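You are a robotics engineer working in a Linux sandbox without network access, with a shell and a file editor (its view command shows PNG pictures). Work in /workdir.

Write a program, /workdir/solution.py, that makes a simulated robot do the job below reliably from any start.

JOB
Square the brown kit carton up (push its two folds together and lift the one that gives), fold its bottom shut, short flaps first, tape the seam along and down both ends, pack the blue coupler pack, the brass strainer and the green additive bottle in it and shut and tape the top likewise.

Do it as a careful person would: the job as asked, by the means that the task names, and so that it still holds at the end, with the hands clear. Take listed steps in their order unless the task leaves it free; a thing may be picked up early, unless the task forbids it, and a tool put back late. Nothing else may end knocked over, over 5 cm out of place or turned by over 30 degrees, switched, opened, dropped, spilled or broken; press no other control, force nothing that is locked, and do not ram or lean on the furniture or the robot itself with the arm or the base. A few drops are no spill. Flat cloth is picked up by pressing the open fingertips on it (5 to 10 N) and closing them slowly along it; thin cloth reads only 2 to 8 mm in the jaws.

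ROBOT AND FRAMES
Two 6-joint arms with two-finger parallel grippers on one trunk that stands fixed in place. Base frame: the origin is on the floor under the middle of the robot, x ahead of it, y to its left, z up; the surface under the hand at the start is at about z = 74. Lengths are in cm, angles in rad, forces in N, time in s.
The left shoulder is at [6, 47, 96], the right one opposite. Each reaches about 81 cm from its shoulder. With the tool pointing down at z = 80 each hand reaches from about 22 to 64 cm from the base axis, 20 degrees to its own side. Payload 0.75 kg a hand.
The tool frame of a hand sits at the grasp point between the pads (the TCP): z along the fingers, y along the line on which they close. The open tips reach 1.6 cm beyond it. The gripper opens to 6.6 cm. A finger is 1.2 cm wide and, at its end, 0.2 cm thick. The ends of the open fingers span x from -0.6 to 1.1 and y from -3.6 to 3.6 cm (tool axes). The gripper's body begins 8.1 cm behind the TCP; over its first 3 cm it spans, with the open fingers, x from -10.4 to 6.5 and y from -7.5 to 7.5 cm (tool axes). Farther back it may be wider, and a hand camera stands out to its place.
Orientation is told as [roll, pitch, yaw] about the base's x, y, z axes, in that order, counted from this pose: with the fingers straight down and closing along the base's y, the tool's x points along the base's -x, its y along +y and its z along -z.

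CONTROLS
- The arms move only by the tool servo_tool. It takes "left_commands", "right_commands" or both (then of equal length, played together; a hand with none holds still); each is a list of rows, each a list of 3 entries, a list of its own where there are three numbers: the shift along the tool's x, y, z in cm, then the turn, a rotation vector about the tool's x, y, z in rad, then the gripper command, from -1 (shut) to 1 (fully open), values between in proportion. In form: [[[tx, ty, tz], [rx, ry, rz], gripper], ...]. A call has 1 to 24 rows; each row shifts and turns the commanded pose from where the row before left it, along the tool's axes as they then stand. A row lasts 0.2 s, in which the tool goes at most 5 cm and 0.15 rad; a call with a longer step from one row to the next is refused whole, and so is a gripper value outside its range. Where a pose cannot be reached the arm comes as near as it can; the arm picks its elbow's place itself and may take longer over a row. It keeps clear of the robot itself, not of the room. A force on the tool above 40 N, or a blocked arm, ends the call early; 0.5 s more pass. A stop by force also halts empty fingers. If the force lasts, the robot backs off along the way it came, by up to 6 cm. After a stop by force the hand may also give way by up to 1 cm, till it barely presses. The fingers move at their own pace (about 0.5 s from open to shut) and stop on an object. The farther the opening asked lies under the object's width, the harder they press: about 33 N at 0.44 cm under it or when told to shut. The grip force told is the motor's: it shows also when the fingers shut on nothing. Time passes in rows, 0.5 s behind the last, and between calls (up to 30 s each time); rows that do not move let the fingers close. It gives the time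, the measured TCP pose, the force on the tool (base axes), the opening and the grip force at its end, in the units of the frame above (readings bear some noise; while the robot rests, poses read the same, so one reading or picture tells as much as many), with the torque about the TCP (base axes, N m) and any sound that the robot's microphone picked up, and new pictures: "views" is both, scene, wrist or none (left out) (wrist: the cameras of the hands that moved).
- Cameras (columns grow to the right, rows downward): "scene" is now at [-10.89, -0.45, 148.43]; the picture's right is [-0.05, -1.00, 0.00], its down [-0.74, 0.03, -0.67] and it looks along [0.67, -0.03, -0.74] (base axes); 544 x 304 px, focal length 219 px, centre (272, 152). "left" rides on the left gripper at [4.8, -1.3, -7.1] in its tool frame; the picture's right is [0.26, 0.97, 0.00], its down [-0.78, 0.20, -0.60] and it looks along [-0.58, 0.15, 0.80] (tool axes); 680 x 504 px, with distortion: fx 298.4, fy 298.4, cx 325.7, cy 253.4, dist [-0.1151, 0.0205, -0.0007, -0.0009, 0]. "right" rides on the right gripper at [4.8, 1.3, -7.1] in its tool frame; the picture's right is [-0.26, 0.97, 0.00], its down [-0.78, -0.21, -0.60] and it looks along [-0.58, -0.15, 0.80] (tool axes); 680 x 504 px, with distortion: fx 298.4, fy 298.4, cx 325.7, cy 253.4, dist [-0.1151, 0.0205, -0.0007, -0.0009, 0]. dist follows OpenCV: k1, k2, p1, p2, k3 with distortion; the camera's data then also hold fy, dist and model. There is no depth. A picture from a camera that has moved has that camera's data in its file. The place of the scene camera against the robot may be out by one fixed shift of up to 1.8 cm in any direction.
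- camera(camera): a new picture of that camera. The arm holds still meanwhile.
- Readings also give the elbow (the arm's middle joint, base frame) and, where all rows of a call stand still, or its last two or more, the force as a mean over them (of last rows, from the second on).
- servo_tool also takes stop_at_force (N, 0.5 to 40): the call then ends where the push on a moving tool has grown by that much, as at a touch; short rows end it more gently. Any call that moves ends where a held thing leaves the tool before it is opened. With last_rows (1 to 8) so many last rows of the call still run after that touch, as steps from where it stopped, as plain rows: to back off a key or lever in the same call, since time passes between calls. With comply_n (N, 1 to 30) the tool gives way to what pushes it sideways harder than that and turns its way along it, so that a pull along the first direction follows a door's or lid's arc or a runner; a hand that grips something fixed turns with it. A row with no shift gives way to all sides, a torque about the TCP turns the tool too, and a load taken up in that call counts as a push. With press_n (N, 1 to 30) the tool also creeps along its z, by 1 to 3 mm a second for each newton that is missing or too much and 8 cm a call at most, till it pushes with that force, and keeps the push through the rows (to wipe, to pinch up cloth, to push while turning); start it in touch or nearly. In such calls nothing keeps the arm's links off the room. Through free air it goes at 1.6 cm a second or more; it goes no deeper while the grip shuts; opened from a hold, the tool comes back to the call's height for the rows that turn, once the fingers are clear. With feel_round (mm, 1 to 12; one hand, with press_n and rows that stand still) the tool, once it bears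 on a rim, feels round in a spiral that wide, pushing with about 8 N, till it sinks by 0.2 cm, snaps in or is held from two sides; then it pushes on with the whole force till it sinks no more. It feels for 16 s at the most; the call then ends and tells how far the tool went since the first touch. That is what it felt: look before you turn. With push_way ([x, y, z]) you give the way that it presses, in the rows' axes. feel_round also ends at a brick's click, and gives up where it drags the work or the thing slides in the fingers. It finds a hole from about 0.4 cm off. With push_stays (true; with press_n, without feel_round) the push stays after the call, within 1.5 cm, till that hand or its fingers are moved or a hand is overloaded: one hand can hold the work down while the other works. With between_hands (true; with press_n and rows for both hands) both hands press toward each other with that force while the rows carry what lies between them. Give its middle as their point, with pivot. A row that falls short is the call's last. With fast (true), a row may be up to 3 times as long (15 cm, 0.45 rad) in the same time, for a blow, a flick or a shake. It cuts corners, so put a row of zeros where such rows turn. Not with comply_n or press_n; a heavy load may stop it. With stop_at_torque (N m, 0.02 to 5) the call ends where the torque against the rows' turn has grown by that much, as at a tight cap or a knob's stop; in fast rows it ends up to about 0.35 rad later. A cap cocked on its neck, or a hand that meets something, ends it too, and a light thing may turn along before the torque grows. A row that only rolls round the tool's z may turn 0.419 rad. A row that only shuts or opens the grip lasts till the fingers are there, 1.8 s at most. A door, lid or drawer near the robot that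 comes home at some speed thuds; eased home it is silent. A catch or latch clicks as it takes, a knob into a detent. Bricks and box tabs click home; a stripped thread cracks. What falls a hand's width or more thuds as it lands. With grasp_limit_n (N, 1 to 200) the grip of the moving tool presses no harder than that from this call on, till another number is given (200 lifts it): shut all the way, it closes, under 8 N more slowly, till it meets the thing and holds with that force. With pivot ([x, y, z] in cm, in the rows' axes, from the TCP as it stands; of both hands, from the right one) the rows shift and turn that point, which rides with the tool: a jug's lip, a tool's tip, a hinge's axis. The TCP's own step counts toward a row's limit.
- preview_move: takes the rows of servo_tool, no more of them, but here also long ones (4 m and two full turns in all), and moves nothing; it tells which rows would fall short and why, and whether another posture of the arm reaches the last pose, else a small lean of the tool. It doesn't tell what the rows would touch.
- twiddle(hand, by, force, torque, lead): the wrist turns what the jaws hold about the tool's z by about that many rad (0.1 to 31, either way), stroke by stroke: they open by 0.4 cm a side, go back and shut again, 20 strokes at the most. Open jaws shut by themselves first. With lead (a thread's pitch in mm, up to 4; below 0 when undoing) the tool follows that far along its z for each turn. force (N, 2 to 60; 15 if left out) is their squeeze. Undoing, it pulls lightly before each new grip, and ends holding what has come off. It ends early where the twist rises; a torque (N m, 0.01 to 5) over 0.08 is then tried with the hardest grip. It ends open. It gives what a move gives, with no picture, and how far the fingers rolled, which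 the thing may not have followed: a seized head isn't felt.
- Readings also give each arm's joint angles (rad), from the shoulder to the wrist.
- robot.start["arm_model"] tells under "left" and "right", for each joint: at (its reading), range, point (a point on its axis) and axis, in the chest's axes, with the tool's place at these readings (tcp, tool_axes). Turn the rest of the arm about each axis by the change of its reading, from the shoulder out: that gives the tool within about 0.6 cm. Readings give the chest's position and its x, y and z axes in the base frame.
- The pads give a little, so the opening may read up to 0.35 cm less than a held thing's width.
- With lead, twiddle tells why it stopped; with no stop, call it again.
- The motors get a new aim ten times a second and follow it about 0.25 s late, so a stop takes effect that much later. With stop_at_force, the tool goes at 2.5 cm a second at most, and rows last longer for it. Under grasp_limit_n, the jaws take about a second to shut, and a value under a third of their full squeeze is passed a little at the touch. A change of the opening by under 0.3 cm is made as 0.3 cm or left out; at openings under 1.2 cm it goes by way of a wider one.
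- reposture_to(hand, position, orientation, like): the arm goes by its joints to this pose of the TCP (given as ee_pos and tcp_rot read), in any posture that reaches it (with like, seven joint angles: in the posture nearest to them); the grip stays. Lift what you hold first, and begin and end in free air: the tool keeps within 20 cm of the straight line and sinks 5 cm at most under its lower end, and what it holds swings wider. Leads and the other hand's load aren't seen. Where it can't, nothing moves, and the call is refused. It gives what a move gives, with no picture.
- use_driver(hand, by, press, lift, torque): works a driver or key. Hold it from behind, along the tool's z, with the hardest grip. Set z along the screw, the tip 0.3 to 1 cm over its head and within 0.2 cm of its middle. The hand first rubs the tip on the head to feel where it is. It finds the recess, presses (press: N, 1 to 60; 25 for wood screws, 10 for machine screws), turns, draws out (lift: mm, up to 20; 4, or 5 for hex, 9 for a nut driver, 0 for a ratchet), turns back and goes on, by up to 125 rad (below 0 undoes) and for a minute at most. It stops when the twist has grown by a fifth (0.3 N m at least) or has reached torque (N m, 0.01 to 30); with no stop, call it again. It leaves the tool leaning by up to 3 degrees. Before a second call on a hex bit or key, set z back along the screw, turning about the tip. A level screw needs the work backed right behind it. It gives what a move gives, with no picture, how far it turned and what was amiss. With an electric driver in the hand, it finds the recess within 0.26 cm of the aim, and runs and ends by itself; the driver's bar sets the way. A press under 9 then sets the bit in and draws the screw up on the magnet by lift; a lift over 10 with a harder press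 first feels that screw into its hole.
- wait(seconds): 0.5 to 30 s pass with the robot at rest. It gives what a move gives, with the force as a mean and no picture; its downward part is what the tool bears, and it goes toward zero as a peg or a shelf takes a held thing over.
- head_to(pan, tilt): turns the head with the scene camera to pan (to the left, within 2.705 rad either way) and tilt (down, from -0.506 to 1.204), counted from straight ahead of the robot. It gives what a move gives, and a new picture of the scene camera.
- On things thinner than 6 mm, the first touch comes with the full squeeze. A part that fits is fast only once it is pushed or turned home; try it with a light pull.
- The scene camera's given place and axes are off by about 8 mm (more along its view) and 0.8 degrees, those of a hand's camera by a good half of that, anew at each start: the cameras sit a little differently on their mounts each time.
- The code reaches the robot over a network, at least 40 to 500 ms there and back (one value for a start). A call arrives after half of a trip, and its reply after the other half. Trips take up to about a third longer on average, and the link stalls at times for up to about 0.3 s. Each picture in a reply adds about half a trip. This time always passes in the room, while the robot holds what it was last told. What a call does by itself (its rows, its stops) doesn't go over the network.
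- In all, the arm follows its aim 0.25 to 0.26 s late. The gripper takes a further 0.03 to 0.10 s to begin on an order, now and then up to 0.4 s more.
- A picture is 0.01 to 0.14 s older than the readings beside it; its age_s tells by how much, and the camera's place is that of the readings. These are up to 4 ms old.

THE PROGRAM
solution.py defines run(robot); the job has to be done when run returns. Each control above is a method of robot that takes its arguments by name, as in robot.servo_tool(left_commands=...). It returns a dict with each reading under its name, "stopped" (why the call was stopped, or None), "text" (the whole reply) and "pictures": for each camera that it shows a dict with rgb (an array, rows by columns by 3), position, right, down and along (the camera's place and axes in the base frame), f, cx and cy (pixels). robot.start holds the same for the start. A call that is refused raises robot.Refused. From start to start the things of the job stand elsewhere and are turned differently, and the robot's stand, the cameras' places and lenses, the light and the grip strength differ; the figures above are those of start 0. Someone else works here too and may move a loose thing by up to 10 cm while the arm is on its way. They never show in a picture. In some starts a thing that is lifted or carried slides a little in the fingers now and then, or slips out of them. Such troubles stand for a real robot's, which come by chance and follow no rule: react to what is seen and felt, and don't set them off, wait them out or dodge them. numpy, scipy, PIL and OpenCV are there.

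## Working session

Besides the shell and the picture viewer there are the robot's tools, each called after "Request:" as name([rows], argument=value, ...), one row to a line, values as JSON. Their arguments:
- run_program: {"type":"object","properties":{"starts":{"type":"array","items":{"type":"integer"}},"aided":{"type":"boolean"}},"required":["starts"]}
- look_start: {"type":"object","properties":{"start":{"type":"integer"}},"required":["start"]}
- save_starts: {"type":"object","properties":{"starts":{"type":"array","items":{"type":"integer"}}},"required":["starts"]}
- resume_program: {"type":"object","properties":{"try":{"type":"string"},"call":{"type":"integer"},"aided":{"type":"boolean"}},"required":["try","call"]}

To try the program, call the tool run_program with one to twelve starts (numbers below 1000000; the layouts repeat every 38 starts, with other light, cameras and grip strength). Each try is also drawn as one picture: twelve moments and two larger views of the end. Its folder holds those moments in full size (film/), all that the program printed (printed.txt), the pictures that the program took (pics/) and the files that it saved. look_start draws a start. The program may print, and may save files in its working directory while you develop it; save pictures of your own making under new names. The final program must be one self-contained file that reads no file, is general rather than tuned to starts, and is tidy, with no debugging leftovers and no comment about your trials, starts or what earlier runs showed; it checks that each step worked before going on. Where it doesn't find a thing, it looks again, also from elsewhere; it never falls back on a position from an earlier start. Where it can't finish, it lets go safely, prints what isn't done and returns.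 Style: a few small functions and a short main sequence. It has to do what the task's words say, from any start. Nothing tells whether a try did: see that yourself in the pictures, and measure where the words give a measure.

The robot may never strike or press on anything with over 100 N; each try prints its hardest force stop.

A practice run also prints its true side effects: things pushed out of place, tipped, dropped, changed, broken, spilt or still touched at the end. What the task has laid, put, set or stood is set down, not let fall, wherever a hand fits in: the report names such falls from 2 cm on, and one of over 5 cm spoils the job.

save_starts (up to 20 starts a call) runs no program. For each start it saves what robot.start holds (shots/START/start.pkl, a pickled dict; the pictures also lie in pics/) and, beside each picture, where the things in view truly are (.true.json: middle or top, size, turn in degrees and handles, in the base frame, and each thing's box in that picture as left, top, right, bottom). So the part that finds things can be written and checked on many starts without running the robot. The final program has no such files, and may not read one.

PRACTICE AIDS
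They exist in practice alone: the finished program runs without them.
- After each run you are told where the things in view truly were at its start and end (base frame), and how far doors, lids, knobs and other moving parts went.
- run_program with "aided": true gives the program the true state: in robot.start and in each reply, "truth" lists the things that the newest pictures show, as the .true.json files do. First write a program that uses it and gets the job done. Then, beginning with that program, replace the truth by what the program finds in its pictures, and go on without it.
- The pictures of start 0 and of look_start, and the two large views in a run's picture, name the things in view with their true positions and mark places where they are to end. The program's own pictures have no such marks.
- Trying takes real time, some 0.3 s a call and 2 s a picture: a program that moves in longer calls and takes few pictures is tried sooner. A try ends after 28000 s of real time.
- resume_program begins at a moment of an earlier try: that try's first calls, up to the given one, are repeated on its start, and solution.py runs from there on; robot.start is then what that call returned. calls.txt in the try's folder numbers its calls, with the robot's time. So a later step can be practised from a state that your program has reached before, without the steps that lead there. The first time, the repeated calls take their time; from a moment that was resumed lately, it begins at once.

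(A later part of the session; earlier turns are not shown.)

```bash
cd /workdir && wc -l dev/*.py && cat dev/job.py
```

```text
    53 dev/box.py
    94 dev/cal.py
    10 dev/calls.py
    47 dev/dbg.py
    46 dev/dry.py
    39 dev/e1.py
    15 dev/e10.py
    19 dev/e11.py
    19 dev/e12.py
    15 dev/e13.py
    28 dev/e14.py
    25 dev/e15.py
    35 dev/e16.py
    14 dev/e17.py
     5 dev/e18.py
    30 dev/e19.py
    19 dev/e2.py
    27 dev/e20.py
    19 dev/e21.py
    19 dev/e22.py
    18 dev/e23.py
    14 dev/e24.py
    14 dev/e25.py
    13 dev/e26.py
     4 dev/e27.py
    24 dev/e3.py
    14 dev/e4.py
    16 dev/e5.py
    31 dev/e6.py
    24 dev/e7.py
    24 dev/e8.py
    29 dev/e9.py
     8 dev/ed.py
     6 dev/film.py
   115 dev/fit.py
    11 dev/fl.py
     6 dev/g0.py
    12 dev/gun.py
    14 dev/guncalls.py
   349 dev/job.py
   113 dev/kin.py
    26 dev/main.py
    23 dev/marg.py
    16 dev/mont.py
   232 dev/mot.py
     4 dev/notes.py
    53 dev/off.py
   182 dev/pick.py
    18 dev/recal.py
    16 dev/see.py
     8 dev/snaps.py
    18 dev/tails.py
   318 dev/tape.py
   190 dev/vis.py
  2541 total


# ---------------------------------------------------------------- the steps of the job

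SEAM = (38.2, -5.5, -0.47)
PACKING = {PACK: ((5.2, -1.3, 1.6), QUARTER, -0.33),
           STRAINER: ((-3.5, -3.2, 1.3), 0, 0.2),
           BOTTLE: ((-1.2, 3.0, 0.6), QUARTER, 0)}
HINGE = {upended: 18.35, upright: 10.9}


def see(rig, *forms, bend=0.03):
    """Measure the carton anew, in its last form or the likeliest of those given; gives its frame on the table."""
    view = rig.look('scene')
    for span in (13, 28):
        share, measures, shape = max(((*locate(view, shape, np.r_[rig.carton[:3], angles], bend, span), shape)
                                      for shape, angles in forms or [(rig.shape, rig.carton[3:])]), key=lambda fit: fit[0])
        if share > 0.6:
            break
    if share < 0.45:
        raise Stuck('the carton is not seen as it should be')
    U = on_table(*measures[:3])
    corners = np.vstack([carry(inv(U) @ T, block(*zip(-half, half))) for T, half in zip(*shape(measures))])
    rig.shape, rig.carton, rig.tall = shape, measures, (U, np.abs(corners).max(0))
    return U


def approach(rig, ways):
    """Take both hands to where their ways round the carton begin, till it is still seen in its place."""
    for _ in range(3):
        before = on_table(*rig.carton[:3])
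        rig.travel(**{h: ways(h, before) for h in SIDE})
        U = see(rig)
        if np.abs(U - before).max() < 1.5:
            return U
    raise Stuck('the carton does not stay in its place')


def both(stops):
    return {h: stops(h) for h in SIDE}


def work_line(rig):
    """The y at which the flat carton leaves the right hand room beside the tape gun."""
    return max(0, rig.home[1, 3] + 48)


def make_room(rig):
    """Stand the three things in a row on the left, out of the arms' way."""
    for _ in range(7):
        rig.travel(left=REST, right=REST)
        if rig.home is None:
            rig.home = search(rig, GUN)
        view, row = rig.look('scene'), work_line(rig) + 36
        rig.kit = {t: seen.frame if seen else search(rig, t) for t in KIT for seen in [best_sighting(rig, [view], t)]}
        waiting = [t for t in KIT if rig.kit[t][1, 3] < row - 3]
        if not waiting:
            return
        thing = max(waiting, key=lambda t: rig.kit[t][1, 3] - 0.3 * rig.kit[t][0, 3])
        taken = [T[0, 3] for t, T in rig.kit.items() if t not in waiting]
        spots = [(0.004 * abs(x - rig.kit[thing][0, 3]) + 0.3 * off ** 2, on_table(x, row, yaw + off + QUARTER * (thing is PACK)))
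                 for x in (35, 46, 57) if all(abs(x - other) > 5.5 for other in taken)
                 for yaw in (0, np.pi) for off in (0, -0.7, 0.7)]
        transfer(rig, thing, spots, [])
    raise Stuck('the things do not stay out of the way')


def lay_ready(rig):
    """Slide the flat carton to where both hands reach its folds; as soon as it can, the left hand helps to turn it."""
    goal = np.array([41, work_line(rig), -QUARTER])
    for _ in range(5):
        rig.travel(left=REST, right=REST)
        rig.carton = find_flat(rig.look('scene'))
        F = see(rig, (tube, [FLAT]), bend=0.01)
        if (np.abs(goal - rig.carton[:3]) < [2, 1.5, 0.1]).all():
            return
        spots = {'left': -6, 'right': 17} if np.linalg.norm(carry(F, -6 * X) - SHOULDER['left']) < 65 else {'right': 8.5}
        drag(rig, {h: F @ tips([u, 0, 0.9], -Z, -Y) for h, u in spots.items()}, on_table(*goal) @ inv(F))
    raise Stuck('the flat carton does not slide into place')


def prod(hand, F, u, z, lean):
    """A shut hand with its tips at a fold of the lying carton, leaning in by so many degrees."""
    return F @ tool([u, 0, z], [SIDE[hand] * np.tan(np.radians(lean)), 0, -1], -X) @ frame(-TIP)


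def inward(U, force):
    return both(lambda h: SIDE[h] * force * U[:3, 0])


def touch_down(rig, F, fold):
    """Lower the fingertips beside the folds till each is felt to bear on the table."""
    rig.move(speed=10, **both(lambda h: [prod(h, F, fold[h], z, 35) for z in (4, 1.2)]))
    level = dict.fromkeys(SIDE, -0.2)
    for _ in range(8):
        rig.move(speed=2, rest=2, **both(lambda h: prod(h, F, fold[h], level[h], 35)))
        free = [h for h in SIDE if rig.reply[h + '_wrist_force'][2] < 6.5]
        if not free:
            return
        level.update({h: level[h] - 0.22 for h in free})
    raise Stuck('the fingertips do not meet the table')


def break_open(rig):
    """Push the flat carton's two folds together and lift the right one; gives the frame of the wall that lies."""
    def tip(hand):
        return carry(inv(F), rig.tip(hand))
    fold = {'left': -12.2, 'right': 27.6}
    F = approach(rig, lambda h, F: [prod(h, F, fold[h], 8, 35), prod(h, F, fold[h], 0, 35)])
    touch_down(rig, F, fold)
    low, high = tip('left')[2] + 0.1, tip('right')[2] + 0.62
    rig.move(speed=2, right=prod('right', F, fold['right'], high, 35))
    rig.trim('right', within=0.1)
    u = tip('left')[0] + 0.2
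    rig.move(speed=2, right=prod('right', F, u + 36.8, high, 35))
    stop, push = prod('left', F, u, low, 35), inward(F, 24)
    rig.move(speed=0.25, left=stop, right=prod('right', F, u + 36.8, high, 35), push={**push, 'left': push['left'] - 3 * Z})
    if (tip('right') - tip('left'))[0] < 34.5:
        raise Stuck('a fingertip slid over its fold')
    rig.move(speed=1, rest=1, left=stop, right=prod('right', F, u + 36.8, high + 1.1, 35))
    return F @ frame((u + 11.3) * X)


def at_fold(hand, F, angle, radius=14.85):
    """A hand at its fold while the end walls stand at an angle in degrees; from 50 on the carton slides to the right."""
    a, slid = np.radians(angle), np.interp(angle, [50, 110], [0, 8])
    if hand == 'right':
        lean = np.interp(angle, [10, 40, 90, 130], [36, 61, 45, 25])
        return prod(hand, F, 11 + slid + radius * np.cos(a), 0.3 + radius * np.sin(a), lean)
    z = np.interp(angle, [45, 70, 105], [0, 1.05, 3.75])
    u = np.interp(angle, [10, 50], [-10.8, -11.4]) + slid + z / np.tan(a)
    return prod(hand, F, u, 0.45 + z, np.interp(angle, [10, 60, 105], [36, 38, 63]))


def catch_folds(rig, angle):
    """Set the hands to the folds of a carton that stands partly open; gives the frame that it has slid from."""
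    back = frame(-np.interp(angle, [50, 110], [0, 8]) * X)
    F = approach(rig, lambda h, F: [frame([0, 4 * SIDE[h], 7]) @ at_fold(h, F @ back, angle)]) @ back
    rig.move(speed=6, **both(lambda h: [frame(gap * SIDE[h] * Y) @ at_fold(h, F, angle) for gap in (2, 0)]))
    return F


def raise_walls(rig, F, start):
    """Swing the end walls up from an angle in degrees, and on past square so that they spring back to it."""
    for end, force in ((14, 20), (25, 12), (40, 6), (60, 3), (110, 0.5)):
        if end > start:
            angles, start = np.linspace(start, end, 6)[1:], end
            rig.move(speed=5, push=inward(F, force), **both(lambda h: [at_fold(h, F, a) for a in angles]))
            if end < 100 and (rig.lag('right') - rig.lag('left')) @ F[:3, 0] > 1.5:
                raise Stuck('the fold does not give')
    rig.move(left=[prod('left', F, -16, 8, 63), prod('left', F, -22, 16, 45)], push=inward(F, 0))
    rig.move(speed=5, rest=3, push=inward(F, 0), right=[at_fold('right', F, a) for a in (120, 130, 140, 149)])
    rig.move(speed=7, right=[at_fold('right', F @ frame(np.interp(a, [50, 110], [8, 0]) * X), a, 15.4 if a > 60 else 20)
                             for a in range(140, 59, -10)])
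    rig.move(right=prod('right', F, 31, 18, 45))
    rig.carton = place_of(F @ frame(8 * X))


def square_up(rig):
    angle = np.degrees(rig.carton[3]) if rig.shape else 0
    if angle < 12:
        lay_ready(rig)
    rig.grip.update(left=-1, right=-1)
    if angle < 73:
        raise_walls(rig, break_open(rig) if angle < 12 else catch_folds(rig, angle), max(angle, 7))
    see(rig, (tube, [FLAT]), (tube, [1.45]), bend=0.3)
    if abs(rig.carton[3] - QUARTER) > 0.3:
        raise Stuck('the carton does not stay square')


def carry_between(rig, clasp, way, force, speed):
    """Press both hands on opposite walls, take the carton along a way of frames, and let go."""
    def push(T, force):
        return both(lambda h: force * clasp(h, T, 0)[:3, 2])
    rig.move(speed=9, **both(lambda h: [clasp(h, way[0], 3), clasp(h, way[0], 0)]))
    rig.move(speed=0.3, push=push(way[0], force), **both(lambda h: clasp(h, way[0], -0.1)))
    for T in way[1:]:
        rig.move(speed=speed, push=push(T, force), **both(lambda h: clasp(h, T, -0.1)))
    rig.move(speed=4, push=push(T, 0), **both(lambda h: clasp(h, T, 1.5)))
    rig.move(**both(lambda h: [frame(2 * Z) @ clasp(h, T, 4), frame((TABLE + 25 - T[2, 3]) * Z) @ clasp(h, T, 6)]))


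def stand_up(rig):
    """Lift the squared carton by its end walls and stand it bottom up."""
    def clasp(hand, T, gap):
        return T @ tips([-SIDE[hand] * (11.36 + gap), -1.3, 0], SIDE[hand] * X, -Z)

    def way():
        start = lying(*rig.carton)
        turning = [frame(np.r_[start[:2, 3], TABLE + z], start[:3, :3] @ turn(X, -QUARTER * share))
                   for share, z in ((0, 13), (0.1, 16.5), (0.3, 17.5), (0.5, 18), (0.75, 17.5), (1, 15))]
        end = on_table(*goal) @ frame(15 * Z, turn(X, np.pi))
        return [start] + turning + [blend(turning[-1], end, 0.5), end, frame(-1.8 * Z) @ end]
    if rig.shape is upended:
        return
    if rig.carton[3] < QUARTER - 0.3:
        square_up(rig)
    goal = (40.5, -7, -1.08)
    rig.grip.update(left=1, right=1)
    approach(rig, lambda h, _: [frame(6 * Z) @ clasp(h, way()[0], 5)] + [clasp(h, T, 0) for T in way()])
    carry_between(rig, clasp, way(), 9.5, 8)
    rig.carton = np.array(goal)
    see(rig, (upended, OPEN))


def fold_short(rig):
    """Fold both short flaps in, pinch their creases so that they stay, and slide the carton to where it is taped."""
    def straddle(hand, U, x, z, lean=0.0):
        s = -SIDE[hand]
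        return eased(hand, U @ tips([s * x, 0, HINGE[rig.shape] + z], [-s * lean, 0, -1], -s * Y), 59.5)
    rig.grip.update(left=1, right=1)
    goal = on_table(*SEAM)
    U = approach(rig, lambda h, U: [straddle(h, U, 18, 9, 0.2), straddle(h, U, 11, 0), straddle(h, goal, 11, 0)])
    rig.move(speed=10, **both(lambda h: straddle(h, U, 17.5, 4.8, 0.2)))
    rig.move(speed=5, **both(lambda h: [straddle(h, U, 13, 4.6, 0.2), straddle(h, U, 10.6, 3, 0.15)]))
    for force in (4, 7, 10):
        down = both(lambda h: [straddle(h, U, 10.3, 0, 0.05), straddle(h, U, 11, -1.9)])
        rig.move(speed=5, rest=1, push=both(lambda h: -force * Z), **down)
        rig.jaws(left=0.9, right=0.9)
        if all(rig.width(h) < 1.6 and rig.tip(h)[2] < TABLE + HINGE[rig.shape] - 1.2 for h in SIDE):
            break
        rig.jaws(left=6.6, right=6.6)
    else:
        raise Stuck('the short flaps do not fold in')
    rig.push = both(lambda h: 0 * Z)
    for share, z in ((0.1, -1.5), (0.4, -1.5), (0.7, -1.5), (1, -1.5), (1, -1.9)):
        rig.move(tries=6, speed=8, **both(lambda h: straddle(h, blend(U, goal, share), 11, z)))
    rig.jaws(**both(lambda h: 0.9 if rig.width(h) < 1.06 else 0.58))
    rig.jaws(left=6.6, right=6.6)
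    rig.move(speed=10, **both(lambda h: [straddle(h, goal, 10.5, 2), straddle(h, goal, 11, 10)]))
    rig.carton[:3], rig.carton[3::2] = SEAM, QUARTER


def fold_long(rig):
    """Fold both long flaps shut and leave the left hand holding them down."""
    def behind(hand, U, angle, out=0.0):
        s, a = SIDE[hand], np.radians(angle)
        lean = np.radians(np.interp(angle, [-55, 0, 90], [82, 55, 45 - 9 * s]))
        radius = 5.9 if hand == 'left' else np.interp(angle, [35, 80, 90], [6.2, 5.9, 5.3])
        tip = [-3.5, s * (7.68 + out), HINGE[rig.shape] + 0.35] + turn(X, s * a) @ [0, s * 0.5, radius]
        return U @ tips(tip, [0, -s * np.sin(lean), -np.cos(lean)], -Z)
    first = min(np.degrees(rig.carton[4::2].min()), 0) - 12
    rig.grip.update(left=1, right=1)
    U = approach(rig, lambda h, U: [frame(4 * Z) @ behind(h, U, first, 4), behind(h, U, 90)])
    if astray(rig):
        raise Stuck('the carton is not where it can be taped')
    rig.move(speed=9, **both(lambda h: [behind(h, U, first, 3)] + [behind(h, U, a) for a in np.linspace(first, -3, 4)]))
    for angles in ((10, 20, 35), (50, 70, 80, 90)):
        push = both(lambda h: -4 * SIDE[h] * U[:3, :3] @ turn(X, SIDE[h] * np.radians(angles[-1]))[:, 1])
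        rig.move(speed=4, push=push, **both(lambda h: [behind(h, U, a) for a in angles]))
        if min(rig.lag(h) @ unit(push[h]) for h in SIDE) < -1.2:
            raise Stuck('the long flaps do not fold in')
    pivot = carry(U, [-0.2, 1.78, HINGE[rig.shape] + 0.5])
    swing = [frame(pivot, turn(Z, yaw) @ turn(U[:3, 1], rock)) @ frame(-pivot) @ behind('left', U, 90)
             for yaw, rock in ((0, 0.15), (0.55, 0.15), (0.55, 0))]
    rig.move(speed=4, rest=1, left=swing)
    rig.move(left=swing[-1], push={'left': -13 * Z})
    rig.move(right=[frame(2 * Z) @ behind('right', U, 90), frame(8 * Z) @ behind('right', U, 90, 12)], push={'right': 0 * Z})
    see(rig, (rig.shape, SHUT))
    if astray(rig) or rig.lag('left')[2] < -0.8:
        raise Stuck('the long flaps slipped from under the hands')


def carry_by_sides(rig, way):
    """Take the standing carton by its long walls along a way that is reckoned from its frame."""
    def clasp(hand, T, gap):
        return T @ tips([0, SIDE[hand] * (7.86 + gap), -1.6], -SIDE[hand] * Y, Z + SIDE[hand] * X)
    rig.grip.update(left=1, right=1)
    U = approach(rig, lambda h, U: [frame(6 * Z) @ clasp(h, way(U)[0], 5)] + [clasp(h, T, 0) for T in way(U)])
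    carry_between(rig, clasp, way(U), 10, 6)


def astray(rig):
    """Whether the carton stands too far from where both arms have room to tape it."""
    return (np.abs(rig.carton[:3] - SEAM) > [2.8, 2.8, 0.17]).any()


def bring_back(rig):
    """Lift the carton back to where it is taped."""
    middle = frame(13.15 * Z) if rig.shape is upended else frame(5.8 * Z, turn(Y, np.pi))
    carry_by_sides(rig, lambda U: [blend(U, on_table(*SEAM), share) @ frame(z * Z) @ middle
                                   for share, z in ((0, 0), (0, 2), (1, 2), (1, 0))])
    rig.carton[:3] = SEAM


def turn_over(rig):
    """Lift the carton and stand it on its taped bottom."""
    def way(U):
        return [blend(U, on_table(*goal), share) @ frame([2.5 * np.sin(np.pi * share), 0, z], turn(Y, np.pi * share))
                for share, z in zip(shares, heights)]
    goal = (37.5, -2, -0.37)
    shares = (0, 0, 0.1, 0.25, 0.4, 0.55, 0.7, 0.85, 1, 1)
    heights = (13.15, 15, 17.5, 19, 19, 16, 14.5, 12.5, 8, 5.8)
    if rig.shape is not upright:
        carry_by_sides(rig, way)
        rig.carton = np.array(goal)
        see(rig, (upright, OPEN))


def spread_flaps(rig):
    """Bend the long top flaps outward so that a hand fits into the carton."""
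    def over(hand, U, y, z, lean=33):
        s = SIDE[hand]
        return U @ tips([0, s * y, HINGE[upright] + 0.4 + z], [0, -s * np.tan(np.radians(lean)), -1], [0, s, -1])

    def on_flap(hand, U, angle):
        _, y, z = turn(X, -np.radians(angle)) @ [0, -0.6, 5]
        return over(hand, U, 7.68 + y, z, max(12 + angle / 2, 33))
    U = approach(rig, lambda h, U: [over(h, U, 13, 12), over(h, U, 5.8, 9), on_flap(h, U, 100)])
    rig.move(speed=8, **both(lambda h: [over(h, U, 5.8, 9), over(h, U, 5.8, 6), over(h, U, 8.5, 5)]))
    rig.move(speed=6, rest=1, **both(lambda h: [on_flap(h, U, a) for a in (50, 65, 85, 104)]))
    rig.move(speed=9, **both(lambda h: [on_flap(h, U, 75), on_flap(h, U, 45), over(h, U, 8, 7), over(h, U, 14, 14)]))
    see(rig, (upright, SPREAD), bend=0.3)
    if rig.carton[4::2].max() > -0.6:
        raise Stuck('the top flaps do not stay spread')


def unpacked(rig, U):
    """Look over the table and into the carton; gives the things that are not in it."""
    def inside(T):
        return (np.abs(carry(inv(U), T[:3, 3])) < [11, 7.5, 10]).all()
    scene = rig.look('scene')
    rig.grip['left'] = 1
    rig.travel(views='wrist', left=[gaze('left', carry(U, [1, 0.5, 33]), carry(U, 4 * X), -2.75)])
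    for thing in KIT:
        seen = find_thing(rig.views()[0], thing, level=TABLE + 0.7)
        if not (seen and inside(seen.frame)):
            seen = not inside(rig.kit[thing]) and best_sighting(rig, [scene], thing)
        if seen and seen.misfit < 0.25:
            rig.kit[thing] = seen.frame
    return [thing for thing in KIT if not inside(rig.kit[thing])]


def pack(rig):
    """Set the three things into the carton, the tall one in the middle where the short flaps pass it."""
    for _ in range(6):
        rig.travel(left=REST, right=REST)
        U = see(rig, bend=0.1)
        waiting = unpacked(rig, U)
        if not waiting:
            return
        point, yaw, lean = PACKING[waiting[0]]
        walls = [(T @ frame(-2 * Y), half + [0.5, 3.1 if half[0] < 9 else 2, 0])
                 for k, (T, half) in enumerate(zip(*upright(rig.carton))) if k % 3 != 1]
        spots = [(0.6 * abs(off) + 0.2 * np.linalg.norm(shift),
                  U @ frame(point + shift, turn(Y, lean) @ turn(Z, yaw + half + off)))
                 for half in (0, np.pi) for off in (0, QUARTER) for shift in block((-0.6, 0, 0.6), (-0.7, 0, 0.7), [0])]
        transfer(rig, waiting[0], spots, walls)
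    raise Stuck('the things do not stay in the carton')
```

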